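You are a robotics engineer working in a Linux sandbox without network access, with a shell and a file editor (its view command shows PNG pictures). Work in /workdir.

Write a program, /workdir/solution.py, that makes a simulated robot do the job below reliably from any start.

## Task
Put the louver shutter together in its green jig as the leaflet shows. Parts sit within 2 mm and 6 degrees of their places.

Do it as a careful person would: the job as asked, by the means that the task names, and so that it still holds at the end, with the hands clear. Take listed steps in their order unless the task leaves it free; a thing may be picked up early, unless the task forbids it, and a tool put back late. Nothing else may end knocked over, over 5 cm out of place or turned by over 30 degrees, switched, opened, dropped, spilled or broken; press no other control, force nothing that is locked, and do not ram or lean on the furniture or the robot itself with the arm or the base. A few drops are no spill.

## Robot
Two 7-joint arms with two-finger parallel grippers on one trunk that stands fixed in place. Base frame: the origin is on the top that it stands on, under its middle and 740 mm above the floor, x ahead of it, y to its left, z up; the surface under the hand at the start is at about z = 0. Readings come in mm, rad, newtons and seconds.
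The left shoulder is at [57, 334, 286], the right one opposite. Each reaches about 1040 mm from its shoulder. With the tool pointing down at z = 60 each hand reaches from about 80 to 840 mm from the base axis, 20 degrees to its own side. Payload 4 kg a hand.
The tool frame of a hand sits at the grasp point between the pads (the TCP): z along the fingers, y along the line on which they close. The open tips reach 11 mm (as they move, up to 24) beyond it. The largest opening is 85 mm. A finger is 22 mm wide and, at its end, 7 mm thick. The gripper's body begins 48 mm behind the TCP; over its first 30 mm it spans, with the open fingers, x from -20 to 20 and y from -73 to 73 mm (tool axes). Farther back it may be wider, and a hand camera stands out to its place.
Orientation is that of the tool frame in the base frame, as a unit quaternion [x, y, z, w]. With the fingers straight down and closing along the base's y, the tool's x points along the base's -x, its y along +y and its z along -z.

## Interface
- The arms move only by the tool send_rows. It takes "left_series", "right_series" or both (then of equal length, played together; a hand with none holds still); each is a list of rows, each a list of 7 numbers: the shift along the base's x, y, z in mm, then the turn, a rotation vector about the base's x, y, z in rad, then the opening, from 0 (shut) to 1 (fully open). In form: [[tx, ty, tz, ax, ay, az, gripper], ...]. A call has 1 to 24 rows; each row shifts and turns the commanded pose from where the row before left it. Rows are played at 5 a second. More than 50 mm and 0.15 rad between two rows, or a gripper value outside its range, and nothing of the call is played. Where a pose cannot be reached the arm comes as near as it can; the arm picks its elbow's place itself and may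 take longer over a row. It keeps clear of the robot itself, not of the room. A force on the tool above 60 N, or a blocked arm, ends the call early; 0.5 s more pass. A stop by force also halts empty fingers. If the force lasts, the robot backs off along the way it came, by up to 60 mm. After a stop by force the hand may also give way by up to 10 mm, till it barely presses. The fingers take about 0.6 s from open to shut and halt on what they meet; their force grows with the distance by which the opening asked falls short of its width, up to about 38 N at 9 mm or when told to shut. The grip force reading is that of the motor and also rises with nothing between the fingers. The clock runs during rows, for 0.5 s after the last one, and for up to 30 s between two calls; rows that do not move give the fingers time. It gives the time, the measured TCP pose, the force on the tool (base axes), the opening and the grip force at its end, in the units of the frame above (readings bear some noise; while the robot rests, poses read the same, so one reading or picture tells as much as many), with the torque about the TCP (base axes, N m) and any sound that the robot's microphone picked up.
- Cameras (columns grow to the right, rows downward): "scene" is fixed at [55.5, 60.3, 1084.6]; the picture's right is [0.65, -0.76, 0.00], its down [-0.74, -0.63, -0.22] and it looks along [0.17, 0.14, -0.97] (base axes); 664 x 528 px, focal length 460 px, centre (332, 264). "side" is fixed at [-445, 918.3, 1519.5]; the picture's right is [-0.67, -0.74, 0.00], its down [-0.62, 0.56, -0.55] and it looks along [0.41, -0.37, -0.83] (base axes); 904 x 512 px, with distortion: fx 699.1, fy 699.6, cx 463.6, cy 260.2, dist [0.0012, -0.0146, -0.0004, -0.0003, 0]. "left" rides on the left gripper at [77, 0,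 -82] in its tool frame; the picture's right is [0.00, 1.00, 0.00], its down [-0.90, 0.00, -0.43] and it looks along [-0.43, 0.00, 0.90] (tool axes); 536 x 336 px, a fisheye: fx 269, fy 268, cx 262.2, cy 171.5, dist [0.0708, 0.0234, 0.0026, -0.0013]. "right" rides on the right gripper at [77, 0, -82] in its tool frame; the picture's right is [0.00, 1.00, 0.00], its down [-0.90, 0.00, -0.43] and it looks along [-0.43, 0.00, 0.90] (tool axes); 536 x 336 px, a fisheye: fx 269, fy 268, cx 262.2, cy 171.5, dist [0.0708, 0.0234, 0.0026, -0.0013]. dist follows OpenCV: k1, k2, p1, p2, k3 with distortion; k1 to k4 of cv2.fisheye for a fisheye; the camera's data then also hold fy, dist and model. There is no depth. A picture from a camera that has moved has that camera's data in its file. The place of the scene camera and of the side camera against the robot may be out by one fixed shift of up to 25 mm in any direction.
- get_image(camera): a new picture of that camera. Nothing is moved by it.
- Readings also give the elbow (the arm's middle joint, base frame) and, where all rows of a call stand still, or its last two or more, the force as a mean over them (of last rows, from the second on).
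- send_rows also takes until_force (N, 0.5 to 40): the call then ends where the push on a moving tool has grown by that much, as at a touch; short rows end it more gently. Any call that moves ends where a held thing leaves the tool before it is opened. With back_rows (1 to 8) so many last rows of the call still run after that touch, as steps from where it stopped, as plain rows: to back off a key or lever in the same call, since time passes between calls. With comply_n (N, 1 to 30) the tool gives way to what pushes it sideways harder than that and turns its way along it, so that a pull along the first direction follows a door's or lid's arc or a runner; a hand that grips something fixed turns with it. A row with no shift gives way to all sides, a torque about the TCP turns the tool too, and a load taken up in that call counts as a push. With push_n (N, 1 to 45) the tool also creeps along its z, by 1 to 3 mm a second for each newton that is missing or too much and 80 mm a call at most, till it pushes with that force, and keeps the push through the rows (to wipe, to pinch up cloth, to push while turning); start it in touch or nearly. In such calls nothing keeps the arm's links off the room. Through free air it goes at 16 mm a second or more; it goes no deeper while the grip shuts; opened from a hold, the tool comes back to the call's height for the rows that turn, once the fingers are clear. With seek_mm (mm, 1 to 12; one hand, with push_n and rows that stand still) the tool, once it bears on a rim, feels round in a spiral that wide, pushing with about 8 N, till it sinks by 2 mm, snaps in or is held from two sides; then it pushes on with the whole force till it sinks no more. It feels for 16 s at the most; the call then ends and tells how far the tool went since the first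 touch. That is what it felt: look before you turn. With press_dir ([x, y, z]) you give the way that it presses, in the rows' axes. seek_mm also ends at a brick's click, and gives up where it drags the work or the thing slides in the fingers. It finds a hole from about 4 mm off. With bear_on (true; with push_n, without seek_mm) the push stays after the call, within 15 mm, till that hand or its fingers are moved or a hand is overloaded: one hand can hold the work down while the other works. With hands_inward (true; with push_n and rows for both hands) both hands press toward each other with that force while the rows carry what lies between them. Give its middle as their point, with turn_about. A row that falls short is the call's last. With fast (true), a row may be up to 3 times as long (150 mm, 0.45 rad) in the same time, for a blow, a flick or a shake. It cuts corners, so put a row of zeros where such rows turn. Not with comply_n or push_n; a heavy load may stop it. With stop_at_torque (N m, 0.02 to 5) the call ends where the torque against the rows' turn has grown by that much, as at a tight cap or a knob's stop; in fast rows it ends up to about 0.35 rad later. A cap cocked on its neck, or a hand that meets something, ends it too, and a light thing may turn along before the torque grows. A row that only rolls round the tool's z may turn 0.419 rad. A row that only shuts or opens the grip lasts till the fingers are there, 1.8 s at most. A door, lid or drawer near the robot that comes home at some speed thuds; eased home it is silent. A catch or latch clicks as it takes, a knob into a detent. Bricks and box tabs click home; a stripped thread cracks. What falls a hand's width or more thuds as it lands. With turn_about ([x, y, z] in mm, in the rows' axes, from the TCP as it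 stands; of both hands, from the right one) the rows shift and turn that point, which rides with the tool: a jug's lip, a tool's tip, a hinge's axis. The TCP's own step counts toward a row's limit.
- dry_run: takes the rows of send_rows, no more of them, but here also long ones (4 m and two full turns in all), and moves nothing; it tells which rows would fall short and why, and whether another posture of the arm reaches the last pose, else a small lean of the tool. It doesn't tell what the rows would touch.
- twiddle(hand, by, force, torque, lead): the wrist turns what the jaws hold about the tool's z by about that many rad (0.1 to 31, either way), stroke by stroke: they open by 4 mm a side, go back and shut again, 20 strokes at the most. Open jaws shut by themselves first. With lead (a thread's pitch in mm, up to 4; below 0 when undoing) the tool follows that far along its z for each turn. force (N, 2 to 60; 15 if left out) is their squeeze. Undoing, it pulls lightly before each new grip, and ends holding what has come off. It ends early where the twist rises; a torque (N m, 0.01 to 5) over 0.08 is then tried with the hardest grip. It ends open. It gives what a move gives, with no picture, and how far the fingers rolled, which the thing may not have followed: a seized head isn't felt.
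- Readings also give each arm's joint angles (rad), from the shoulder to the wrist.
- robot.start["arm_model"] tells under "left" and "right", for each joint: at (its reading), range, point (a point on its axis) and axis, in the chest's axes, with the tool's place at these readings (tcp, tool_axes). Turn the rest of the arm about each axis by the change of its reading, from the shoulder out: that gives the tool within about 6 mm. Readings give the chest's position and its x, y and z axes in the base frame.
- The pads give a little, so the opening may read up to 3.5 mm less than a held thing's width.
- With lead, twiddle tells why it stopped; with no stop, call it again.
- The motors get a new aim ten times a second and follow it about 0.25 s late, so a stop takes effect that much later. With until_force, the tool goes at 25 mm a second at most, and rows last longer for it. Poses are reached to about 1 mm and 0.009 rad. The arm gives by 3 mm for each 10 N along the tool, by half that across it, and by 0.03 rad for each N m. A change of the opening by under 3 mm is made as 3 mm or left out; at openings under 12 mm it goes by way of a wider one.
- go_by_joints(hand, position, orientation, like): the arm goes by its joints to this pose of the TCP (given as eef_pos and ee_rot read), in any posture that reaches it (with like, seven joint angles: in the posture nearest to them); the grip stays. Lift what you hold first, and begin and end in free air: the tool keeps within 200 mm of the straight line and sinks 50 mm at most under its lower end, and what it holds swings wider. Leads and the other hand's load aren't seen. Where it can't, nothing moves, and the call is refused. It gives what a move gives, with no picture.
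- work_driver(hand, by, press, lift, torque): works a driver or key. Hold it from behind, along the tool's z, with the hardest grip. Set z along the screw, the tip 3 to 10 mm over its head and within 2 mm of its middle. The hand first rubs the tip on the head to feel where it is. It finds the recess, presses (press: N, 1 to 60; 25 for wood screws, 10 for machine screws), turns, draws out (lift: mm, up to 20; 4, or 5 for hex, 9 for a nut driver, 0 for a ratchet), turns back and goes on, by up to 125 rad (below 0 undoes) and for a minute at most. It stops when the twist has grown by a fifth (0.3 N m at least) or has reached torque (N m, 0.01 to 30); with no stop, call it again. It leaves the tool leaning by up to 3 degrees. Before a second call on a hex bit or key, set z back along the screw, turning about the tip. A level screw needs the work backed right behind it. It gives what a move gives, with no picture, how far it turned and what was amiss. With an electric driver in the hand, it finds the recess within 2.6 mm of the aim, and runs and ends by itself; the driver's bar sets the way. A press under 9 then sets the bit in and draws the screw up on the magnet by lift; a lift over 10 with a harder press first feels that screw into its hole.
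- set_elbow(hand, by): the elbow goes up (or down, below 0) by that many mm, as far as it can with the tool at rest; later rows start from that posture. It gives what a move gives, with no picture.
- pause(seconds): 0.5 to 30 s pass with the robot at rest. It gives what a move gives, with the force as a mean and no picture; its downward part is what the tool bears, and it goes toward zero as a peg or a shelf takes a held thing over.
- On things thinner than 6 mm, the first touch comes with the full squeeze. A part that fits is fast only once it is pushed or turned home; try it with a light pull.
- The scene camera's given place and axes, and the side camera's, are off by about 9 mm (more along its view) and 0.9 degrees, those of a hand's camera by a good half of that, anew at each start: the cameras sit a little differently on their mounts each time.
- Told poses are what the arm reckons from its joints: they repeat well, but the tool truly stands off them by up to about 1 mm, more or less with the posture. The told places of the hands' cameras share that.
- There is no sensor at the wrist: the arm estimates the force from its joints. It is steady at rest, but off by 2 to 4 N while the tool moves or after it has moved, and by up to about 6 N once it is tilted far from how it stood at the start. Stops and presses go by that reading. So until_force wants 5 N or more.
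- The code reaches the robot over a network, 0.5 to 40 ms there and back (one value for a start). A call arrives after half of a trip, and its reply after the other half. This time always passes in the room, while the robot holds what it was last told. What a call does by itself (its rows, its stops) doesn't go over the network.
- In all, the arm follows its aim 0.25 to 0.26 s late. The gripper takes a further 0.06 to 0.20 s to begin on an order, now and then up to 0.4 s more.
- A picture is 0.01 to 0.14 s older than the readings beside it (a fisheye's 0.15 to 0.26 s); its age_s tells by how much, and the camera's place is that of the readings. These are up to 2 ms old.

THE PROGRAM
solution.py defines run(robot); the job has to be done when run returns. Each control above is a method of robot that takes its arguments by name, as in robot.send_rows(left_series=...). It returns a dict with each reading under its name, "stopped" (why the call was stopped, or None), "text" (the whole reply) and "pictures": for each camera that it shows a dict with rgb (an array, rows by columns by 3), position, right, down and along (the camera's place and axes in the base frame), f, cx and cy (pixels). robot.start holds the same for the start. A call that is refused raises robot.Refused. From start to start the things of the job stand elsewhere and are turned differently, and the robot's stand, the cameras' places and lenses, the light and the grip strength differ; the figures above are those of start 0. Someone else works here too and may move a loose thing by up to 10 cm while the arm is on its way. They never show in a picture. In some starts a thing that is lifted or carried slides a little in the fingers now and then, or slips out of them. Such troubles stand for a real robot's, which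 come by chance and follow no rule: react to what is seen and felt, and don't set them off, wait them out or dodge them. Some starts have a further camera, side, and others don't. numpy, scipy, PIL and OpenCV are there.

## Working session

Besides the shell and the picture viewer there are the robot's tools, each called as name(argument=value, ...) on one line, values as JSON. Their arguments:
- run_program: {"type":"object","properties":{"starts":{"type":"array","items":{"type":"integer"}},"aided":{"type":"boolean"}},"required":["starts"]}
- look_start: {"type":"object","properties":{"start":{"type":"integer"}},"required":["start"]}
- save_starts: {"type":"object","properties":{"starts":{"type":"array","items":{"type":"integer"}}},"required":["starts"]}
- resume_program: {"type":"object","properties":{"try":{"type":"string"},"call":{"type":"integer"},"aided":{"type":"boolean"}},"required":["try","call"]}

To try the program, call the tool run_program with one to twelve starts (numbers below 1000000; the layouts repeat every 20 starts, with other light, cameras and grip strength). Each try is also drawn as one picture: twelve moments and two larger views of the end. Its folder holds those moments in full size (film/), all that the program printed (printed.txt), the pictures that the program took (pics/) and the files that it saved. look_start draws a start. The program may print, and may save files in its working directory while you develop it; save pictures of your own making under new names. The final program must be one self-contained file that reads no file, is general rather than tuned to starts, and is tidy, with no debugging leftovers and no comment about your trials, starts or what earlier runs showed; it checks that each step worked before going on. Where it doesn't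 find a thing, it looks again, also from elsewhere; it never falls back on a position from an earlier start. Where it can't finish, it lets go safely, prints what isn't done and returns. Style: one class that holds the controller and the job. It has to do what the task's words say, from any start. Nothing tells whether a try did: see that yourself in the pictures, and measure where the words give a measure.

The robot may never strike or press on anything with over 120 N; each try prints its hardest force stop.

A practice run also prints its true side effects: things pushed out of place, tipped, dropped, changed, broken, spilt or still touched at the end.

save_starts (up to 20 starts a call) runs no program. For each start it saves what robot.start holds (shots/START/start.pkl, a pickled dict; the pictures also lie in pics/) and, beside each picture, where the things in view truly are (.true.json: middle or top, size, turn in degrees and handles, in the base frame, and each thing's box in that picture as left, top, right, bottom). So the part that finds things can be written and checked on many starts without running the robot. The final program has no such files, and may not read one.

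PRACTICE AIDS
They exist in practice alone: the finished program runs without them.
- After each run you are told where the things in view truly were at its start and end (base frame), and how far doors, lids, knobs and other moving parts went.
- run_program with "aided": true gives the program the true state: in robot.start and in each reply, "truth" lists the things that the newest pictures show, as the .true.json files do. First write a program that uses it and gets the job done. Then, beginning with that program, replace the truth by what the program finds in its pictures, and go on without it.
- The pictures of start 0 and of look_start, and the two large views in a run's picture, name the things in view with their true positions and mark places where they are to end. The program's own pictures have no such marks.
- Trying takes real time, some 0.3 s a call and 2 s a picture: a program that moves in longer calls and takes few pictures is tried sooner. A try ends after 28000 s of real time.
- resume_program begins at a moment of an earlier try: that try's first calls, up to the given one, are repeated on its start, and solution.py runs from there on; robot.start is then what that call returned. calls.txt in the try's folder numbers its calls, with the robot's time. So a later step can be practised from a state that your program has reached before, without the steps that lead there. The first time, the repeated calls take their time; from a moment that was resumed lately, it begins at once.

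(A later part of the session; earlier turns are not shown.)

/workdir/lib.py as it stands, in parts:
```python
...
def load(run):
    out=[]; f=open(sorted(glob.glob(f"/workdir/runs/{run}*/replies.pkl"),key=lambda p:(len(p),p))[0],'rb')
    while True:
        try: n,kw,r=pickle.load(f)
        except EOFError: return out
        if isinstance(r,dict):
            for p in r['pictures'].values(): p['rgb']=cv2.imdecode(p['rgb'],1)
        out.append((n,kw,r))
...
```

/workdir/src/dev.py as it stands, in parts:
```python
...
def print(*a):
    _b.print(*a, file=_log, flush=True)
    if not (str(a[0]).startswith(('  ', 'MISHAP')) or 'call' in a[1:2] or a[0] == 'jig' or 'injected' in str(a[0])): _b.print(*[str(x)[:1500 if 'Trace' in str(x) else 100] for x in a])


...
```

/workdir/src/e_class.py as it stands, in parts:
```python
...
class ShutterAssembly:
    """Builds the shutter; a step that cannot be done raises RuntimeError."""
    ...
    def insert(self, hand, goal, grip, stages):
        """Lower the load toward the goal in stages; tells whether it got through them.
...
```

```bash
cd /workdir; sed -n 401,790p src/e_class.py
```

```text
        for item in items:
            best = best or next(iter(self.picks(item, choices)), None)
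        return best

    def plan(self, place):
        """A plan for a part that has gone astray, or else for a near one; a cornered part is pushed free first."""
        goal, endings = matching_pose(place, self.jig), self.endings(place)
        items = [item for item in self.loose if item.kind == place.kind]
        if not items:
            self.focus = self.losses.pop(place.kind, goal[:3, 3])
            raise RuntimeError(f"no {place.kind} is to be seen")
        items.sort(key=lambda item: gap(item.pose, goal)[0])
        for group in filter(None, ([item for item in items if item.stray], items)):
            best = self.best_plan(group, endings)
            if not best or best.item.stray and best.stance.cost + len(self.tried) > CRAMPED_COST:
                for push in itertools.chain.from_iterable(map(self.pushes, group)):
                    self.push_free(push)
                    raise RuntimeError(f"the {place.kind} had to be pushed free")
            if best:
                return best
        raise RuntimeError(f"there is no way to take hold of the {place.kind}")

    def ways_out(self, item):
        """Straight shifts that take a cornered part to where it can be gripped, the best first."""
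        points, room = transform(item.pose, outline(item.kind)) + 2 * Z, solids(self.furniture([item]))
        least, ways = min(clearance(points, room), 0) - 1, []
        for length, angle in itertools.product(PUSH_LENGTHS, range(0, 360, 15)):
            step = length * (self.jig.pose @ spin(Z, angle))[:3, 0] * [1, 1, 0]
            if clearance(swept(points, step), room) > least:
                plans = self.picks(thing(item.kind, moved(item.pose, step)), self.any_grips(item.kind, 0), 8)
                ways += [(plan.cost + length / 25, step) for plan in plans[:1]]
        return [step for _, step in sorted(ways, key=lambda way: way[0])]

    def pushes(self, item):
        """Ways for the shut fingers to shift a cornered part.

        They drag a part by its top. A peg is better pushed from behind, since from above it only rolls a short way.
        """
        fingers, own, room = gripper_skin(0.0), solids(bodies([item])), solids(self.furniture([item]))
        foot = np.r_[item.pose[:2, 3], transform(item.pose, outline(item.kind))[:, 2].min() + 2.5 + fingertip(0)]
        steps, rolls = self.ways_out(item), item.kind == "peg"
        strokes = [(foot, step, False) for step in steps if rolls]
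        strokes += [(foot - rolls * step / 2, (1 + rolls) * step, True) for step in steps
                    if not rolls or np.linalg.norm(step) < 20]
        for (start, stroke, on_top), hand, yaw in itertools.product(strokes, HANDS, (90, -90, 0, 180)):
            facing = spin(Z, np.degrees(np.arctan2(stroke[1], stroke[0])) + yaw - 90 * on_top) @ DOWN
            outward, distance = (Z, 0) if on_top else (-unit(stroke), 3)
            tools = (shift(*start + n * outward) @ facing for n in itertools.count(3))
            tool = next(tool for tool in tools if clearance(transform(tool, fingers), own) > distance)
            reached = [moved(tool, share * stroke + rise * Z) for share in (0, 1) for rise in (0, 70)]
            if effort(hand, reached).max() < np.inf and clearance(swept(transform(tool, fingers), stroke), room) > 1.5:
                yield Record(item=item, hand=hand, tool=tool, stroke=stroke, on_top=on_top)

    def free_spots(self, item, near):
        """Poses with room round the part, among the things on the table or in the empty jig; the nearest first."""
        table = Delaunay([known.pose[:2, 3] for known in self.things() if known.kind != "wall"])
        grounds = [shift(*point) for point in itertools.product(range(200, 560, 45), range(-540, 660, 45))
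                   if table.find_simplex(point) >= 0]
        if item.kind in FRAME_KINDS:
            grounds += [self.jig.pose @ shift(x, y, JIG_PAD) for x in (-25, 25) for y in (-50, 0, 50)]
        grounds.sort(key=lambda ground: np.hypot(ground[0, 3] - 380, ground[1, 3] - near[1]))
        scene = solids(bodies([known for known in self.things() if known is not item]) + [(UPRIGHT, TRUNK)])
        points = skin(SHAPES[item.kind].boxes, 15)
        for ground, yaw, rest in itertools.product(grounds, range(0, 360, 30), PARTS[item.kind].rests):
            pose = ground @ spin(Z, yaw) @ rest
            if clearance(transform(pose, points) + 20 * Z, scene) > 19:
                yield pose

    # ------------------------------------------------------------ handling a part

    def set_opening(self, hand, opening):
        self.opening[hand] = opening
        self.follow(hand, [self.tool(hand)] * 3)

    def trim(self, hand, goal):
        """Bring the tool as near to a close goal as the steps of the arm's aim allow."""
        for _ in range(4):
            miss = offset(self.tool(hand), goal) / AIM_STEP
            step = np.trunc(miss + 0.43 * np.sign(miss)) * AIM_STEP
            if not step.any():
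                break
            end = moved(self.tool(hand), step[:3], step[3:])
            if not self.follow(hand, blend(self.tool(hand), end, stride=15) + [end]):
                raise RuntimeError(f"the {hand} hand fell short: {self.reading['stopped']}")

    def slide(self, hand, step, stride=14.0, **options):
        """Shift the tool along a straight line; tells whether it got all the way."""
        tool = self.tool(hand)
        return self.follow(hand, blend(tool, moved(tool, step), stride=stride), **options)

    def holds(self, hand, width):
        return max(width - 4.5, 1.2) < self.reading[hand + "_width"] < width + 2

    def grasp(self, hand, item, stance, reach, spread):
        """Look at the part from that far short of the stance, then go in and shut the fingers on it."""
        grip = inverse(item.pose) @ stance.tool
        self.opening[hand] = min(stance.opening + 20, FULL_OPENING)
        self.travel(hand, moved(stance.tool, reach * stance.way))
        self.loose = [loose for loose in self.loose if loose is not item]
        view = self.picture(hand)
        fit([view], [item], self.things(), [spread], (10, 6, 3, 2))
        print('  look', round(evidence([view], item, self.things()), 2), pv(item.pose), 'moved', offset(spread.prior, item.pose)[:3].round(1), self.robot.true(item))  #dbg
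        if evidence([view], item, self.things()) < 0.42:
            raise RuntimeError(f"the {item.kind} is not where it was")
        goal = item.pose @ grip
        self.opening[hand] = stance.opening
        self.trim(hand, moved(goal, reach * stance.way))
        self.slide(hand, (goal - self.tool(hand))[:3, 3] @ stance.way * stance.way, 5.0, until_force=10)
        if gap(self.tool(hand), goal)[0] < 3.5:
            self.set_opening(hand, 0.0)
            print('  gripped', self.reading[hand + '_width'], self.reading[hand + '_grip_force'], self.reading[hand + '_ft_force'], pv(inverse(goal) @ self.tool(hand)))  #dbg
            if self.holds(hand, stance.width):
                item.grip, item.width = inverse(grip), stance.width
                self.held = {hand: item, other(hand): None}
                return
            self.set_opening(hand, stance.opening)
        self.slide(hand, reach * stance.way)
        raise RuntimeError(f"the fingers did not get the {item.kind}")

    def pick(self, hand, item, stance):
        lowest = transform(stance.tool, gripper_skin(stance.opening))[:, 2].min()
        reach = max(LOOK_HEIGHT - lowest, 30) / stance.way[2]
        self.focus = item.pose[:3, 3]
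        self.take_over(hand)
        self.grasp(hand, item, stance, reach, unknown(item, (3, 3, 0.5), (0.7, 0.7, 3)) if item.stray else resting(item, 3))
        if not self.slide(hand, (reach + 5) * stance.way):
            raise RuntimeError(f"the {item.kind} did not come up: {self.reading['stopped']}")

    def push_free(self, push):
        """Shift a part that no grip can take into the open, where it has to be found anew."""
        hand = push.hand
        print('  push', hand, pv(push.tool), push.stroke, push.on_top)  #dbg
        self.focus = push.item.pose[:3, 3]
        self.take_over(hand)
        self.opening[hand] = 0.0
        self.travel(hand, moved(push.tool, 60 * Z))
        self.trim(hand, moved(push.tool, 60 * Z))
        self.loose = [loose for loose in self.loose if loose is not push.item]
        arrived = self.slide(hand, -60 * Z, 5.0, until_force=8)
        if push.on_top:
            self.slide(hand, push.stroke, 3.0, push_n=7, until_force=20)
        elif arrived:
            self.slide(hand, push.stroke, 4.0, until_force=12)
        self.slide(hand, 60 * Z)

    def hand_over(self, giver, meeting):
        """Pass the load to the other hand in the air."""
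        item, taker = self.held[giver], other(giver)
        self.travel(giver, meeting.pose @ meeting.stances[giver].tool)
        self.measure_load(giver)
        item.pose = self.tool(giver) @ item.grip
        stance = meeting.stances[taker]
        self.grasp(taker, item, stance_at(item.pose @ stance.tool, stance.width), 40, unknown(item, 1.5, 1))
        self.set_opening(giver, meeting.stances[giver].opening)
        self.slide(giver, -60 * self.tool(giver)[:3, 2])
        self.take_over(taker)

    def put_down(self, hand, stance):
        """Lower the load till it touches, and leave it there."""
        item = self.held[hand]
        self.slide(hand, min(stance.tool[2, 3] + 20 - self.tool(hand)[2, 3], 0) * Z, 5.0, until_force=8)
        self.slide(hand, (stance.tool[2, 3] - 1.5 - self.tool(hand)[2, 3]) * Z, 2.0, until_force=8)
        self.set_opening(hand, stance.opening)
        item.pose, item.stray, self.held[hand] = stance.tool @ item.grip, False, None
        self.loose.append(item)
        self.slide(hand, 50 * Z)

    def put_aside(self, hand, place):
        """Put the load on the free spot from which it can best go on to the place."""
        item, tool, scene = self.held[hand], self.tool(hand), solids(self.furniture())
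        middle, endings, choices = (tool + self.jig.pose @ place.pose)[:3, 3] / 2, self.endings(place), []
        for spot in self.free_spots(item, middle):
            stance = best_stance(hand, spot @ PARTS[item.kind].alike @ inverse(item.grip), item.width, scene, bound=12)
            if stance:
                onward = [plan.cost for plan in self.picks(thing(item.kind, spot), endings)]
                choices.append((stance.cost + min(onward, default=WORST_PLAN), stance))
            if len(choices) == SPOTS_COMPARED:
                break
        for _, stance in sorted(choices, key=lambda choice: choice[0]):
            if self.route(hand, moved(stance.tool, 45 * Z)):
                print('  aside', pv(stance.tool @ item.grip), round(_, 1), len(choices))  #dbg
                self.travel(hand, moved(stance.tool, 45 * Z))
                return self.put_down(hand, stance)
        lowest = transform(tool @ item.grip, outline(item.kind))[:, 2].min()
        self.put_down(hand, stance_at(moved(tool, -lowest * Z), item.width))

    def measure_load(self, hand):
        """Find how the part sits in the fingers."""
        item, view, tool = self.held[hand], self.picture(hand), self.tool(hand)
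        if not self.holds(hand, item.width):
            raise RuntimeError(f"the {item.kind} slipped out of the hand")
        for scale in (1, 2.5):
            guesses = [tool @ shift(x * scale, 0, z * scale) @ spin(Y, pivot * scale) @ item.grip
                       for x, z in ((0, 0), (0, 4), (4, 0), (-4, 0)) for pivot in (0, -4, 4, -8, 8)]
            item.pose = guesses[0]
            play = (1, 0.5, 2.5) if item.kind == "peg" else (2, 1, 3)
            spread = unknown(item, np.multiply(play, (scale, 1, scale)), (1, 3 * scale, 1), tool[:3, :3])
            seen = self.measure(view, item, guesses, spread)
            print('  in hand', round(seen, 2), pv(inverse(item.grip) @ inverse(tool) @ item.pose), self.reading[hand + '_width'], self.robot.true(item))  #dbg
            if seen > 0.4:
                item.grip = inverse(tool) @ item.pose
                return

    def insert(self, hand, goal, grip, stages):
        """Lower the load toward the goal in stages; tells whether it got through them.

        A stage shifts the load along the goal's x and y, turns it about y and z, and lowers it to a height.
        """
        def height():
            return (inverse(goal) @ self.tool(hand) @ grip)[2, 3]

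        for x, y, tilt, yaw, low in stages:
            self.trim(hand, goal @ shift(x, y, height()) @ spin(Z, yaw) @ spin(Y, tilt) @ inverse(grip))
            before = pv(inverse(goal) @ self.tool(hand) @ grip)  #dbg
            self.slide(hand, (low - height()) * goal[:3, 2], 1.3, until_force=12)
            print('  insert', before, '->', pv(inverse(goal) @ self.tool(hand) @ grip), self.reading[hand + '_ft_force'])  #dbg
            if height() > max(low, 0) + 3.5:
                return False
        return True

    def feel_for_hole(self, hand):
        """Let the load, which bears on a rim, feel round for its hole; tells whether it sank in."""
        start = self.tool(hand)
        self.follow(hand, [start] * 2, push_n=10, seek_mm=5, press_dir=[0, 0, -1])
        print('  seek', offset(start, self.tool(hand))[:3].round(1), self.reading['text'][-300:].split('chest')[0])  #dbg
        return start[2, 3] - self.tool(hand)[2, 3] > 6

    def seat(self, hand, place):
        """Put the load into its place and let it go; tells False if this grip does not serve for that."""
        item, kind, goal = self.held[hand], PARTS[place.kind], matching_pose(place, self.jig)
        tools = goal @ kind.alike @ inverse(item.grip)
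        tools = tools[tools[:, :3, 2] @ goal[:3, 2] < -0.7]
        stance = best_stance(hand, tools, item.width, solids(self.furniture()), kind.shortfalls)
        if not stance:
            return False
        way, low, turn = goal[:3, 2], stance.shortfall, inverse(goal) @ stance.tool @ item.grip
        aside = 11 * (item.kind == "peg") * stance.tool[:3, 1]
        hover = moved(stance.tool, (kind.entry + kind.hover) * way + aside)
        if not self.route(hand, hover):
            return False
        self.travel(hand, hover)
        watched = np.sign((inverse(goal) @ stance.tool @ CAMERA)[0, 3])
        for end, nudge in ((watched, 0), (-watched, 0), (watched, 1.2), (-watched, -1.2)):
            self.measure_load(hand)
            goal = matching_pose(place, self.jig)
            stages = [(x * end + nudge, y, tilt * end, yaw * end, height) for x, y, tilt, yaw, height in kind.stages]
            done = self.insert(hand, goal, item.grip @ inverse(turn), stages + [(0, 0, 0, 0, low or -1.5)])
            if item.kind == "peg":
                done = done or self.feel_for_hole(hand)
            elif done:
                self.measure_load(hand)
                done = misfit(item, self.tool(hand) @ item.grip, goal)[1] < (low + kind.entry) / 2
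            if done:
                break
            self.slide(hand, (hover - self.tool(hand))[:3, 3] @ way * way)
            self.slide(hand, aside)
        else:
            raise RuntimeError("it does not go in")
        if not low:
            error = (goal + self.jig.pose @ place.pose) / 2 - self.tool(hand) @ item.grip
            self.trim(hand, moved(self.tool(hand), error[:3, 3] * [1, 1, 0]))
            print('  centred', error[:2, 3].round(1), ((goal + self.jig.pose @ place.pose) / 2 - self.tool(hand) @ item.grip)[:2, 3].round(1), (goal - self.jig.pose @ place.pose)[:2, 3].round(1), self.reading[hand + '_ft_force'])  #dbg
        self.set_opening(hand, stance.opening)
        item.pose, item.stray = goal @ turn, False
        self.held[hand], place.item = None, item
        self.slide(hand, (45 - low) * way)
        return True

    def station_over(self, hand, height):
        """A pose of the tool at that height over where it is, as upright as arm and room allow."""
        tool, scene = moved(self.tool(hand), (height - self.tool(hand)[2, 3]) * Z), self.obstacles(hand)
        for pose in (upright(tool, share) for share in (1, 0.75, 0.5, 0.25)):
            if effort(hand, pose) < np.inf and clearance(transform(pose, gripper_skin(self.opening[hand])), scene) > 6:
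                return pose
        return tool

    def inspect(self, hand, place):
        """Look at a seated part; tells how far it is to the side of its place and over it."""
        item, goal = place.item, matching_pose(place, self.jig)
        self.travel(hand, self.station_over(hand, 100))
        item.pose = moved(item.pose, goal[:3, 3] - item.pose[:3, 3])
        guesses = [moved(item.pose, rise * goal[:3, 2]) for rise in np.arange(0, PARTS[place.kind].entry, 2.5)]
        seen = self.measure(self.picture(hand), item, guesses, unknown(item, (1, 1, 8), (1, 1, 1), goal[:3, :3]))
        print('  confirm', round(seen, 2), pv(inverse(self.jig.pose @ place.pose) @ nearest_alike(item, self.jig.pose @ place.pose)), np.round(misfit(item, item.pose, goal), 1), self.robot.true(item))  #dbg
        return misfit(item, item.pose, goal) if seen > 0.45 else (np.inf, np.inf)

    def press(self, hand, place, height):
        """Push home with the shut fingers a part that stands that high; tells how high it is felt to end."""
        goal, half = matching_pose(place, self.jig), SHAPES[place.kind].boxes[:, 1].max(0)
        top = transform(goal, (half[2] + height / 2) * Z)
        top[2] = goal[2, 3] + np.abs(goal[2, :3]) @ half
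        tool = self.station_over(hand, 100)
        tips = transform(tool, gripper_skin(0.0))
        tool = moved(tool, top - tips[tips[:, 2] < tips[:, 2].min() + 1].mean(0))
        self.opening[hand] = 0.0
        self.travel(hand, moved(tool, (height + 8) * Z))
        self.trim(hand, moved(tool, (height + 8) * Z))
        self.slide(hand, -(height + 8 + 10) * Z, 1.5, until_force=PRESS_FORCE)
        felt = self.tool(hand)[2, 3] - tool[2, 3]
        print('  press', round(felt, 1), self.reading[hand + '_ft_force'], self.robot.true(place.item))  #dbg
        self.slide(hand, 30 * Z)
        return felt

    def off_centre(self, item, place):
        return np.hypot(*(item.pose - self.jig.pose @ place.pose)[:2, 3]) > PARTS[place.kind].leeway

    def confirm(self, hand, place):
        """Make sure that a part which was let go is home; pegs are a push fit."""
        if place.kind == "peg":
            aside, height = 0, abs(self.press(hand, place, PARTS["peg"].shortfalls[0]))
        else:
            aside, height = self.inspect(hand, place)
            if aside < 4 and 3 < height < PARTS[place.kind].entry - 4:
                height = 2 * abs(self.press(hand, place, height))
                aside, seen = self.inspect(hand, place)
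                height = min(height, seen)
        if aside > 4 or height > 3 or self.off_centre(place.item, place):
            place.item = None
            raise RuntimeError("it is not in its place")

    # ------------------------------------------------------------ the job

    def bring(self, place):
        """Take a part to the place, with a new grip on the way if no one grip serves at both ends."""
        for _ in range(4):
            t0 = _time.process_time()  #dbg
            plan = self.plan(place)
            print(place.name, 'call', self.robot.n, plan.hand, 'cost %.1f %.1f' % (plan.cost, plan.stance.cost), 'grip', pv(inverse(plan.item.pose) @ plan.stance.tool), plan.stance.opening, 'MEET ' + pv(plan.meeting.pose) + pv(plan.meeting.stances[other(plan.hand)].tool) if plan.meeting else '', 'cpu %.1f' % (_time.process_time() - t0))  #dbg
            self.tried.append(plan)
            self.pick(plan.hand, plan.item, plan.stance)
            if plan.meeting:
                self.hand_over(plan.hand, plan.meeting)
            if self.seat(self.active, place):
                return self.confirm(self.active, place)
            self.measure_load(self.active)
            self.put_aside(self.active, place)
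        raise RuntimeError("there is no way to bring it")

    def free_hands(self, place):
        """Put down what is held, and lift the hands clear of the work."""
        for hand, item in self.held.items():
            if item:
                self.set_opening(hand, 0.0)
                if not self.holds(hand, item.width):
                    self.held[hand] = None
        for hand in sorted(HANDS, key=lambda hand: bool(self.held[hand])):
            if self.held[hand]:
                self.take_over(hand)
            self.rise(hand, 100)
            if self.held[hand]:
                self.measure_load(hand)
                self.put_aside(hand, place)

    def fill(self, place):
        """Get a part into the place; after a mishap, take stock where it happened and try again."""
        self.tried, self.focus = [], matching_pose(place, self.jig)[:3, 3]
        for attempt in range(ATTEMPTS):
            try:
                if attempt:
                    self.free_hands(place)
                    self.search(place)
                return None if place.item else self.bring(place)
            except (RuntimeError, self.robot.Refused) as trouble:
                print(f"{place.name}: {trouble}")
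                self.robot.mishap(self)  #dbg
        raise RuntimeError(f"{place.name} could not be put in")

    def run(self):
        place = self.places[0]
        try:
            self.survey()
            for place in self.places:
                if place.item: continue  #dbg
                self.robot.checkpoint(self)  #dbg
                self.fill(place)
        except (RuntimeError, self.robot.Refused) as trouble:
            print(f"Giving up: {trouble}.")
        try:
            self.free_hands(place)
            for hand in HANDS:
                self.park(hand)
        except (RuntimeError, self.robot.Refused) as trouble:
            print(f"The hands are not parked: {trouble}.")
        empty = [place.name for place in self.places if not place.item]
        print("Not done: " + ", ".join(empty) if empty else "The shutter is together.")
```

```bash
cd /workdir; cat src/dev.py src/z_run.py build.py one.py ed.py drop.sh lg.sh; cat /tmp/ph.py; cat lib.py; ls runs | tail -30; ls exp
```

```text
# ======== development harness (not part of the final file)
import pickle as _pickle, time as _time, traceback as _tb


import builtins as _b
_log = open('log.txt', 'w')


def print(*a):
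    _b.print(*a, file=_log, flush=True)
    if not (str(a[0]).startswith(('  ', 'MISHAP')) or 'call' in a[1:2] or a[0] == 'jig' or 'injected' in str(a[0])): _b.print(*[str(x)[:1500 if 'Trace' in str(x) else 100] for x in a])


class _Recorder:
    def __init__(s, robot):
        s._r = robot; s.start = robot.start; s.Refused = robot.Refused; s.n = 0; s.t0 = _time.time(); s.truth = None
        s._f = open('replies.pkl', 'wb'); s._dump('start', {}, robot.start)

    def _dump(s, name, kw, r):
        if isinstance(r, dict):
            r = dict(r)
            r['pictures'] = {k: dict(p, rgb=cv2.imencode('.png', p['rgb'])[1]) for k, p in (r.get('pictures') or {}).items() if k in HANDS}
        _pickle.dump((name, kw, r), s._f); s._f.flush()

    def true(s, item):
        near = [t for t in getattr(s, 'truth', None) or [] if item.kind.split()[-1] in t['name']]
        if not near: return ''
        t = min(near, key=lambda t: np.linalg.norm(item.pose[:3, 3] - t['centre']))
        d = np.array(t['centre']) - item.pose[:3, 3] + (item.kind == 'hinge stile') * 2.75 * item.pose[:3, 1]
        return 'true-est %s tilt %s' % ((d @ item.pose[:3, :3]).round(1), t['tilt']) if np.linalg.norm(d) < 25 else ''

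    def checkpoint(s, job):
        _pickle.dump({k: v for k, v in vars(job).items() if k not in ('robot', 'reading', 'follow', 'grasp')}, open('state_%03d.pkl' % s.n, 'wb'))

    def mishap(s, job):
        s.checkpoint(job); kinds = set(job.missing()) | {i.kind for i in job.held.values() if i}
        print('MISHAP at call', s.n, job.active, pv(job.tool(job.active)), kinds)

    def __getattr__(s, name):
        f = getattr(s._r, name)
        def call(**kw):
            try:
                r = f(**kw)
            except s.Refused as e:
                s._dump(name, kw, 'REFUSED ' + str(e)); print('REFUSED', name, e); raise
            s.n += 1; s._dump(name, kw, r); s.truth = r.get('truth')
            if r.get('stopped'): print('   [%d]' % s.n, r['stopped'][:90])
            return r
        return call


def run(robot):
    rec = _Recorder(robot)
    if 'RESUME' in globals():
        job = ShutterAssembly.__new__(ShutterAssembly)
        vars(job).update({'tried': [], 'losses': {}, 'focus': None, **_pickle.load(open(RESUME, 'rb'))}, robot=rec, reading=robot.start)
        rec.n = int(RESUME.split('_')[-1][:-4])
        if 'left_eef_pos' not in job.reading:
            job.reading = rec.pause(seconds=0.5)
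    else:
        job = ShutterAssembly(rec)
    try:
        experiment(job) if 'experiment' in globals() else job.run()
    except Exception:
        print(_tb.format_exc())
    print('calls', rec.n, 'real', round(_time.time() - rec.t0), 'cpu', round(_time.process_time()), 'robot t', job.reading['t'])


def run(robot):
    ShutterAssembly(robot).run()
import sys,glob
parts=sorted(glob.glob('/workdir/src/[a-y]_*.py'))
args=sys.argv[1:]
if args[:1]==['final']:
    text=''.join(open(p).read() for p in parts+['/workdir/src/z_run.py'])
    text=''.join(l for l in text.splitlines(True) if not l.rstrip().endswith('#dbg'))
else:
    text=''.join(open(p).read() for p in parts+['/workdir/src/dev.py']+[a for a in args if a.endswith('.py')])
    for a in args:
        if a.endswith('.pkl'): text+='\nRESUME = %r\n'%glob.glob('/workdir/runs/'+a)[0]
open('/workdir/solution.py','w').write(text)
# rebuild the job and a view at one picture of a run
from lib import *
def at(run,call):
    log=load(run); d=sorted(glob.glob(f'runs/{run}*/'),key=len)[0]
    num=lambda f:int(f.split('_')[-1][:-4]); f=max((f for f in glob.glob(d+'state_*.pkl') if num(f)<=call),key=num)
    job=ShutterAssembly.__new__(ShutterAssembly); vars(job).update({'tried':[],'losses':{},**pickle.load(open(f,'rb'))})
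    class R:
        def pause(s,**k): return log[s.i-1][2]
        def get_image(s,**k): return log[s.i][2]
        def true(s,i): return ''
    job.robot=R()
    def view(i):
        assert log[i][0]=='get_image',[j for j in range(max(i-15,0),min(i+15,len(log))) if log[j][0]=='get_image']
        job.robot.i=i; return job.picture(log[i][1]['camera'])
    return job,log,view
def cut(path,a,b,new):
    t=open(path).read(); i=t.index(a); j=t.index(b,i) if b else len(t); open(path,'w').write(t[:i]+new+t[j:])
def sub(path,old,new):
    t=open(path).read(); assert old in t,(path,old); open(path,'w').write(t.replace(old,new))
A,B,C,D,E=('/workdir/src/'+n for n in ('a_geometry.py','b_vision.py','c_detect.py','d_parts.py','e_class.py'))
#!/bin/bash
# drop.sh SEED DROP SKIP [state]
printf "\nSEED=$1\nDROP=$2\nSKIP=$3\nATTEMPTS=8\n" > /tmp/d.py; python3 /workdir/build.py exp/drops.py /tmp/d.py $4
#!/bin/bash
d=${1:+/workdir/runs/$1/}; d=${d:-$(ls -d /workdir/runs/*/ | tail -1)}; echo $d
grep -v "${2:-insert\|elbow\|in hand\|look 0.[789]\|gripped\|^   \[}" $d/log.txt | cut -c1-${W:-200}
import sys; sys.path.insert(0,'/workdir')
from one import *
exec(open('/tmp/dp.py').read().split('def dbg')[0].split('def mk')[1].split('\n',2)[2])
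job,log,view=at('033_start27',1040)
it=job.held['left']; ims=[]
for call in (1072,1129):
    it.grip=inverse(P(3.8,0,25.8,180,9,0)) if call==1072 else inverse(P(-3.8,0,25.8,-180,9,-180))
    job.robot.i=call; g0=it.grip
    v=view(call); it.pose=job.tool('left')@g0
    ims.append(draw(v,[it],job.things(),4)[0:520,900:1250]); print('planned',evidence([v],it,job.things()))
    job.measure_load('left'); ims.append(draw(v,[it],job.things(),4)[0:520,900:1250])
    print([t for t in log[call][2]['truth'] if 'slat' in t['name'] and t['centre'][2]>40], pv(job.tool('left')@g0),pv(it.pose))
cv2.imwrite('/tmp/a.png',np.hstack(ims))
import glob,pickle,sys,time
_time=time
for _p in sorted(glob.glob('/workdir/src/[a-y]_*.py')): exec(compile(open(_p).read(),_p,'exec'))
np.set_printoptions(precision=2,suppress=True,linewidth=170)
def load(run):
    out=[]; f=open(sorted(glob.glob(f"/workdir/runs/{run}*/replies.pkl"),key=lambda p:(len(p),p))[0],'rb')
    while True:
        try: n,kw,r=pickle.load(f)
        except EOFError: return out
        if isinstance(r,dict):
            for p in r['pictures'].values(): p['rgb']=cv2.imdecode(p['rgb'],1)
        out.append((n,kw,r))
class End(Exception): pass
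class Replay:
    class Refused(Exception): pass
    def __init__(s,run,stop=None): s.log=load(run); s.start=s.log[0][2]; s.n=0; s.stop=stop
    def checkpoint(s,job): pass
    def mishap(s,job): pass
    def true(s,item): return ''
    def __getattr__(s,name):
        def call(**kw):
            if s.n+1>=len(s.log) or s.n==s.stop: raise End()
            s.n+=1; n,k,r=s.log[s.n]
            if n!=name: raise End(f'diverged at {s.n}: {n} vs {name}')
            if isinstance(r,str): raise s.Refused(r)
            return r
        return call
def pv(p):
    return '(%.1f %.1f %.1f | %.1f %.1f %.1f)'%(*p[:3,3],*Rotation.from_matrix(p[:3,:3]).as_euler('xyz',degrees=True))
def draw(view,items,others=(),s=2,crop=None):
    im=cv2.resize(view.rgb[...,::-1].astype(np.uint8),None,fx=s,fy=s,interpolation=cv2.INTER_CUBIC)
    edge=cv2.Canny(cv2.resize((view.clear>.99).astype(np.uint8)*255,None,fx=s,fy=s),50,100)>0; im[edge]=(255,0,0)
    for m in match_all([view],list(items),list(others),2):
        px=project(view,transform(m.item.pose,m.points))
        for a,w,e in zip(px,m.weights,m.error):
            cv2.circle(im,tuple(np.round((a+.5)*s-.5).astype(int)),1 if s>2 else 0,(0,255,255) if w>0 and abs(e)<1.2 else (255,0,255),-1)
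    return im
022_start8
024_start0
024_start10
024_start12
024_start4
025_start12
026_start12
027_start0
027_start13
027_start14
027_start15
027_start17
027_start18
027_start19
027_start9
028_start19
029_start19
030_start20
030_start29
031_start20
032_start20
032_start21
032_start23
032_start26
032_start33
032_start52
033_start22
033_start25
033_start27
033_start40
drag.py
drops.py
fresh.py
next.py
press.py
touch.py
track1.py
```

```bash
cd /workdir; for r in runs/032_* runs/033_*; do echo $r; awk '/^slat/ && /call/ {s=1; print substr($0,1,110)} /^cover/ {s=0} s && /in hand/ {print substr($0,1,120)}' $r/log.txt | awk '/in hand/ {gsub(/[()|\[\]]/," "); if ($4>2.5||$4<-2.5||$5>2||$5<-2||$6>2.5||$6<-2.5||$3<0.7) print prev "\n" $0; next} {prev=$0}'; done | head -150; cat /tmp/dp.py | head -20
```

```text
runs/032_start20
slat 1 call 309 left cost 0.4 0.1 grip (3.8 0.0 25.8 | 180.0 9.0 -0.0) 15.6  cpu 0.3
  in hand 0.84  -0.2 0.4 -2.7   -0.3 0.3 -0.0  6.0 true-est   0.2 -0.5  0.2  tilt 50
runs/032_start21
slat 4 call 374 left cost 0.4 0.1 grip (3.8 0.0 25.8 | 180.0 9.0 -0.0) 15.6  cpu 0.2
  in hand 0.65  0.2 -0.3 0.1   0.1 0.3 0.1  5.9 true-est  1.2 0.  0.8  tilt 50
runs/032_start23
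slat 7 call 430 right cost 8.4 0.0 grip (5.9 0.0 31.3 | 180.0 14.0 -0.0) 15.6  cpu 0.6
  in hand 0.68  -0.7 0.6 -2.4   -0.4 1.0 0.2  5.9 
runs/032_start26
slat 4 call 343 right cost 0.2 0.1 grip (5.9 0.0 26.3 | 180.0 14.0 -0.0) 15.6  cpu 0.2
  in hand 0.87  -0.8 -0.2 -2.9   -0.0 0.5 -0.2  5.9 true-est   0.6  0.7 -0.6  tilt 50
slat 5 call 438 right cost 20.2 0.0 grip (25.0 22.0 0.0 | 90.0 0.0 -0.0) 36 MEET (410.0 280.0 85.0 | 117.3 13.
  in hand 0.65  0.0 -0.6 0.9   0.1 0.0 1.1  26.0 true-est   0.8  1.2 -0.3  tilt 154
slat 5 call 438 right cost 20.2 0.0 grip (25.0 22.0 0.0 | 90.0 0.0 -0.0) 36 MEET (410.0 280.0 85.0 | 117.3 13.
  in hand 0.55  0.1 -0.3 1.0   -0.2 1.1 -0.2  5.9 true-est  -0.2  0.3  0.3  tilt 50
runs/032_start33
runs/032_start52
slat 7 call 504 left cost 9.4 0.0 grip (3.8 0.0 30.8 | 180.0 9.0 -0.0) 15.6  cpu 1.0
  in hand 0.51  -0.5 -0.2 0.5   0.7 -0.3 0.1  6.1 
runs/033_start22
slat 3 call 650 left cost 18.8 0.0 grip (-45.0 22.0 0.0 | 90.0 0.0 -0.0) 36 MEET (410.0 280.0 85.0 | 149.3 11.
  in hand 0.73  -0.3 -2.9 0.2   -0.1 -0.1 -2.9  25.9 true-est  0.  0.2 0.1  tilt 119
slat 6 call 788 right cost 17.9 0.1 grip (30.8 24.0 -0.0 | 90.0 0.0 -14.0) 36 MEET (410.0 280.0 85.0 | 120.7 -
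  in hand 0.68  -2.2 -1.1 -0.1   -0.9 -0.2 -1.1  25.9 true-est  2.3 1.7 0.1  tilt 155
slat 6 call 788 right cost 17.9 0.1 grip (30.8 24.0 -0.0 | 90.0 0.0 -14.0) 36 MEET (410.0 280.0 85.0 | 120.7 -
  in hand 0.53  0.2 -0.5 3.1   -0.2 0.1 -0.1  5.9 true-est   0.1  0.6 -0.6  tilt 50
slat 6 call 788 right cost 17.9 0.1 grip (30.8 24.0 -0.0 | 90.0 0.0 -14.0) 36 MEET (410.0 280.0 85.0 | 120.7 -
  in hand 0.61  0.6 -0.2 0.7   -0.2 1.6 -0.1  5.9 true-est  -0.8  0.5 -1.4  tilt 49
slat 7 call 840 right cost 10.5 0.0 grip (5.9 0.0 31.3 | 180.0 14.0 -0.0) 15.6  cpu 0.7
  in hand 0.66  0.3 -0.2 -0.1   -0.2 0.5 0.0  5.9 
runs/033_start25
slat 1 call 783 left cost 0.1 0.1 grip (3.8 0.0 25.8 | 180.0 9.0 -0.0) 15.6  cpu 0.2
  in hand 0.77  3.6 0.0 0.0   -0.1 2.2 -0.2  6.1 true-est  -3.5  0.1 -0.3  tilt 49
slat 1 call 783 left cost 0.1 0.1 grip (3.8 0.0 25.8 | 180.0 9.0 -0.0) 15.6  cpu 0.2
  in hand 0.59  -0.4 0.0 0.5   0.4 -2.4 -0.1  6.1 true-est  -3.2 -0.7  0.9  tilt 50
slat 2 call 816 left cost 0.1 0.1 grip (3.8 0.0 25.8 | 180.0 9.0 -0.0) 15.6  cpu 0.2
  in hand 0.66  0.1 0.2 -0.1   -0.1 0.3 -0.1  6.1 true-est  0.1 0.5 0.1  tilt 50
slat 3 call 915 left cost 1.8 0.0 grip (3.8 0.0 25.8 | 180.0 9.0 -0.0) 15.6  cpu 0.1
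  in hand 0.69  -0.6 0.1 -1.7   0.0 0.6 -0.0  6.1 true-est  -0.1 -0.4  1.2  tilt 49
slat 4 call 1016 left cost 20.4 1.7 grip (-60.8 24.0 0.0 | 90.0 0.0 14.0) 36 MEET (410.0 -140.0 85.0 | 134.1 2
  in hand 0.46  0.7 -3.0 -0.1   -0.0 -0.1 0.2  26.0 true-est  -0.1  3.7  0.2  tilt 49
slat 6 call 1101 left cost 0.6 0.2 grip (-3.8 0.0 25.8 | -180.0 9.0 -180.0) 15.6  cpu 0.3
  in hand 0.62  -0.3 -0.1 -1.2   0.3 -0.8 -0.1  6.1 true-est  -0.3  0.   0.5  tilt 130
runs/033_start27
slat 2 call 715 right cost 24.4 3.2 grip (-25.0 22.0 0.0 | -90.0 0.0 -180.0) 36 MEET (410.0 280.0 85.0 | 60.8 
  in hand 0.83  -0.1 -3.1 0.1   0.1 0.2 0.0  25.9 true-est  -1.4  3.5  0.1  tilt 150
slat 2 call 715 right cost 24.4 3.2 grip (-25.0 22.0 0.0 | -90.0 0.0 -180.0) 36 MEET (410.0 280.0 85.0 | 60.8 
  in hand 0.69  0.1 0.3 0.4   0.3 -0.0 0.0  6.0 true-est   0.1 -0.3 -0.1  tilt 131
slat 4 call 848 left cost 0.9 0.5 grip (5.9 -0.0 26.3 | 180.0 14.0 -0.0) 15.6  cpu 0.1
  in hand 0.64  -0.2 -0.3 1.0   -0.1 1.1 -0.0  6.0 true-est   0.3  0.5 -0.7  tilt 50
slat 5 call 948 right cost 18.7 0.0 grip (-30.8 24.0 0.0 | -90.0 0.0 -166.0) 36 MEET (410.0 280.0 85.0 | 59.1 
  in hand 0.76  3.4 -0.3 -1.1   0.1 3.2 0.0  6.0 true-est  -3.7  0.5 -4.3  tilt 50
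slat 5 call 948 right cost 18.7 0.0 grip (-30.8 24.0 0.0 | -90.0 0.0 -166.0) 36 MEET (410.0 280.0 85.0 | 59.1 
  in hand 0.52  1.7 -0.0 0.2   0.0 0.6 0.0  6.0 true-est  -5.9  0.  -4.2  tilt 47
slat 5 call 948 right cost 18.7 0.0 grip (-30.8 24.0 0.0 | -90.0 0.0 -166.0) 36 MEET (410.0 280.0 85.0 | 59.1 
  in hand 0.4  -0.1 -0.2 -1.5   0.0 1.1 0.1  6.0 true-est  -7.4  0.4 -0.7  tilt 49
slat 5 call 948 right cost 18.7 0.0 grip (-30.8 24.0 0.0 | -90.0 0.0 -166.0) 36 MEET (410.0 280.0 85.0 | 59.1 
  in hand 0.45  -1.5 0.0 -1.2   -0.0 0.2 -0.4  6.0 true-est  -5.7  0.3  1.   tilt 49
slat 5 call 948 right cost 18.7 0.0 grip (-30.8 24.0 0.0 | -90.0 0.0 -166.0) 36 MEET (410.0 280.0 85.0 | 59.1 
  in hand 0.45  -2.5 0.1 -1.0   -0.0 -1.0 0.4  6.0 true-est  -3.6  0.3  1.8  tilt 49
slat 5 call 1057 left cost 0.2 0.0 grip (3.8 -0.0 25.8 | 180.0 9.0 -0.0) 15.6  cpu 0.2
  in hand 0.62  4.1 -0.4 -0.0   0.2 2.8 0.1  6.0 true-est  -3.1  0.8  1.   tilt 50
slat 5 call 1057 left cost 0.2 0.0 grip (3.8 -0.0 25.8 | 180.0 9.0 -0.0) 15.6  cpu 0.2
  in hand 0.58  -0.6 -0.1 -0.1   -0.1 -1.2 -0.2  6.0 true-est  -3.3  0.5  2.7  tilt 49
slat 5 call 1114 left cost 1.8 0.2 grip (-3.8 0.0 25.8 | -180.0 9.0 -180.0) 15.6  cpu 0.1
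  in hand 0.61  -0.6 0.1 -0.6   -0.0 -0.8 -0.0  6.0 true-est   0.4 -0.7  2.1  tilt 49
slat 7 call 1240 right cost 27.8 0.0 grip (-30.8 24.0 0.0 | -90.0 0.0 -166.0) 36 MEET (410.0 280.0 85.0 | 59.8
  in hand 0.61  -0.8 -0.4 -0.1   0.4 2.1 -0.2  6.0 
slat 7 call 1240 right cost 27.8 0.0 grip (-30.8 24.0 0.0 | -90.0 0.0 -166.0) 36 MEET (410.0 280.0 85.0 | 59.8
  in hand 0.67  -0.2 -0.0 -1.6   0.2 -0.2 -0.1  6.0 
runs/033_start40
import sys; sys.path.insert(0,'/workdir')
from lib import *
def mk(state):
    job=ShutterAssembly.__new__(ShutterAssembly); vars(job).update({'tried':[],'losses':{},'focus':None,**pickle.load(open('/workdir/runs/'+state,'rb'))}); return job
def P(x,y,z,*e):
    p=shift(x,y,z); p[:3,:3]=Rotation.from_euler('xyz',e,degrees=True).as_matrix(); return p
def dbg(self,item):
    points, fingers = transform(item.pose, outline(item.kind)), gripper_skin(0.0)
    room, own = solids(self.furniture([item])), solids(bodies([item]))
    print('start',clearance(points+2*Z,room))
    for length, angle in itertools.product(PUSH_LENGTHS, range(0, 360, 15)):
        facing = spin(Z, heading(UPRIGHT, self.jig.pose) + angle)
        stroke = np.outer(np.linspace(0, length, 12), facing[:3, 0])[:, None]
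        c=clearance((points + stroke + 2 * Z).reshape(-1, 3), room)
        if c>-1.5:
            p=self.picks(thing(item.kind, moved(item.pose, stroke[-1, 0])), self.any_grips(item.kind, 0), 10)
            print(f'{length}@{angle}:',p and round(p[0].cost,1),end='  ')
    print()
if __name__=='__main__':
    import glob
```

```bash
cd /workdir; cat exp/drops.py; python3 /tmp/ph.py
```

```text
# ---- injected slips: the fingers open at a random moment of a carry
def experiment(job):
    import random
    rnd = random.Random(int(abs(job.reading['left_eef_pos'][0]) * 10) + SEED)
    rec, follow, grasp, state = job.robot, job.follow, job.grasp, Record(left=None, n=Counter())

    def my_grasp(hand, item, *a):
        grasp(hand, item, *a)
        k = sum(1 for p in job.places if p.item)
        state.left = None
        if state.n[k] < 2 and rnd.random() < DROP.get(item.kind, DROP.get('*', 0)) / (1 + 2 * state.n[k]):
            state.left = rnd.choice([rnd.randint(1, 5), rnd.randint(3, 16)]); state.k = k

    def my_follow(hand, poses, **o):
        if state.left is None or not job.held[hand] or o or gap(job.tool(hand), poses[-1])[0] < 8:
            return follow(hand, poses, **o)
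        if len(poses) <= state.left:
            state.left -= len(poses); return follow(hand, poses, **o)
        n, state.left = state.left, None; state.n[state.k] += 1
        rows = job.rows(hand, poses)[:n + 3]
        for r in rows[n:]: r[6] = (job.held[hand].width + 14) / 85
        print('  INJECT', job.held[hand].kind, pv(poses[n] @ job.held[hand].grip))
        job.reading = rec.send_rows(**{hand + '_series': rows})
        job.reading['stopped'] = 'injected slip'
        return False
    job.follow, job.grasp = my_follow, my_grasp
    for place in job.places:
        if not job.jig: job.survey()
        if not place.item and place.kind not in SKIP:
            job.robot.checkpoint(job); job.fill(place)
planned 0.07164119569949598
  in hand 0.61 (4.1 -0.4 -0.0 | 0.2 2.7 0.0) 6.0 
[{'name': 'louver slat', 'centre': [334.0, -41.0, 64.0], 'size': [26.0, 137.0, 6.0], 'yaw': -89.0, 'tilt': 50, 'foot_top_z': [52.0, 76.0]}] (335.0 -39.9 63.4 | -39.9 -0.2 -180.0) (330.9 -39.6 63.7 | -39.8 1.9 178.3)
planned 0.3567862127321411
  in hand 0.61 (-0.5 0.1 -0.5 | -0.0 -0.8 -0.1) 6.0 
[{'name': 'louver slat', 'centre': [336.0, -41.0, 64.0], 'size': [26.0, 137.0, 6.0], 'yaw': -91.0, 'tilt': 49, 'foot_top_z': [52.0, 76.0]}] (336.2 -39.5 63.1 | 40.0 -0.2 -0.1) (335.7 -39.1 62.8 | 40.0 -0.8 -0.7)
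```

View /tmp/a.png

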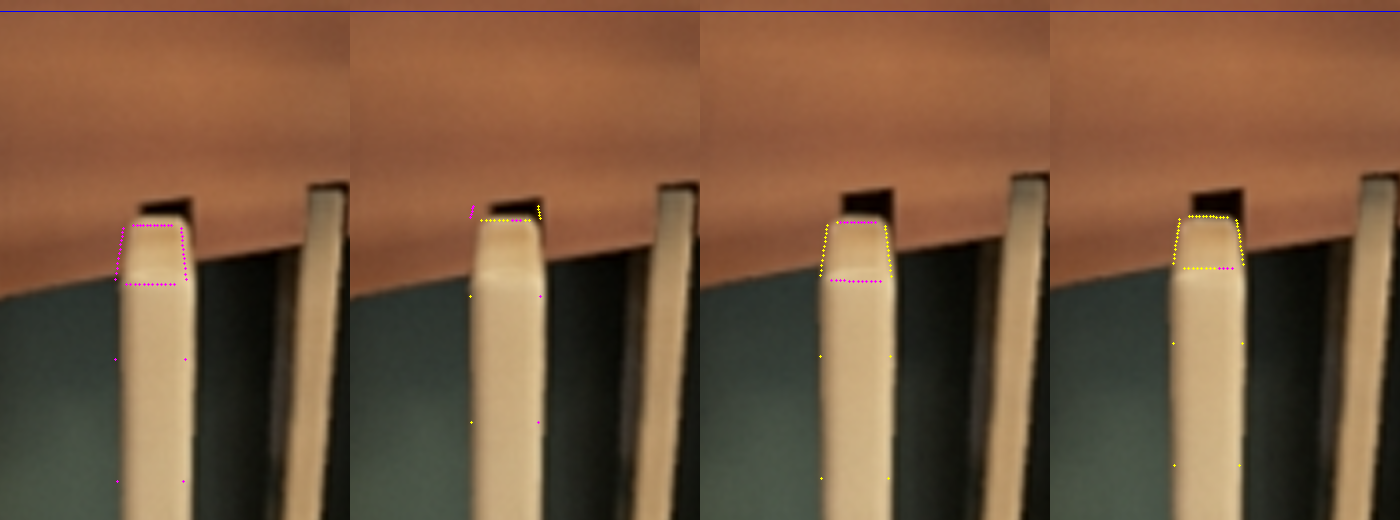

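```bash
cd /workdir; cat > /tmp/mkds.py <<'EOF'
import sys; sys.path.insert(0,'/workdir')
from one import *
import os
out=[]
for d in sorted(glob.glob('runs/0[123]*/')):
    run=d.split('/')[1]
    if not os.path.exists(d+'replies.pkl') or not glob.glob(d+'state_*.pkl') or int(run[:3])<20: continue
    try: log=load(run)
    except Exception as e: print(run,'ERR',e); continue
    if not log[0][2].get('truth'): continue
    states=sorted(int(f.split('_')[-1][:-4]) for f in glob.glob(d+'state_*.pkl'))
    first=open(d+'log.txt').read()
    if 'jig (' not in first[:3000]: continue   # resumed
    n=0; last=-99
    for i,(name,kw,r) in enumerate(log):
        if name!='get_image' or not isinstance(r,dict): continue
        hand=kw['camera']; p=log[i-1][2]
        if not 4.5<p[hand+'_width']<7.2: continue
        st=pickle.load(open(d+'state_%03d.pkl'%max(s for s in states if s<=i),'rb'))
        job=ShutterAssembly.__new__(ShutterAssembly); vars(job).update({'tried':[],'losses':{},**st}); job.reading=p
        tool=job.tool(hand)
        ts=[t for t in r['truth'] if 'slat' in t['name'] and np.linalg.norm(np.array(t['centre'])-tool[:3,3])<60 and t['centre'][2]>36]
        if not ts: continue
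        t=min(ts,key=lambda t:np.linalg.norm(np.array(t['centre'])-tool[:3,3]))
        r=dict(r); r['pictures']={k:dict(q,rgb=cv2.imencode('.png',q['rgb'])[1]) for k,q in r['pictures'].items()}; r.pop('truth')
        p={k:v for k,v in p.items() if k not in('pictures','truth')}
        out.append(dict(run=run,call=i,hand=hand,reading=p,reply=r,truth=t,state=pickle.dumps(st))); n+=1
    print(run,n,flush=True)
pickle.dump(out,open('/tmp/slats.pkl','wb'))
EOF
time python3 /tmp/mkds.py; ls -la /tmp/slats.pkl
```

```text
Traceback (most recent call last):
  File "/tmp/mkds.py", line 12, in <module>
    first=open(d+'log.txt').read()
          ~~~~^^^^^^^^^^^^^
FileNotFoundError: [Errno 2] No such file or directory: 'runs/020_start2/log.txt'

real	0m0.644s
user	0m0.770s
sys	0m0.044s
ls: cannot access '/tmp/slats.pkl': No such file or directory
```

```bash
cd /workdir; sed -i "s/if not os.path.exists(d+'replies.pkl') or/if not os.path.exists(d+'replies.pkl') or not os.path.exists(d+'log.txt') or/" /tmp/mkds.py; time python3 /tmp/mkds.py; ls -la /tmp/slats.pkl; df -h /workdir | tail -1
```

```text
021_start0 0
021_start1 10
021_start10 0
021_start12 0
021_start2 0
021_start4 0
021_start5 0
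021_start6 0
022_start1 7
022_start11 8
022_start3 21
022_start6 0
022_start7 0
022_start8 17
024_start0 0
024_start10 9
024_start12 0
024_start4 8
027_start13 4
027_start14 7
027_start15 7
027_start17 7
027_start18 7
027_start19 9
032_start20 6
032_start21 8
032_start23 7
032_start26 7
032_start33 9
032_start52 8
033_start22 7
033_start25 8
033_start27 16
033_start40 6
-rw-r--r-- 1 agent agent 58439993 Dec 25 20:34 /tmp/slats.pkl
/dev/vda        252G  4.7G   77G   6% /
real	0m19.518s
user	0m18.231s
sys	0m1.226s
```

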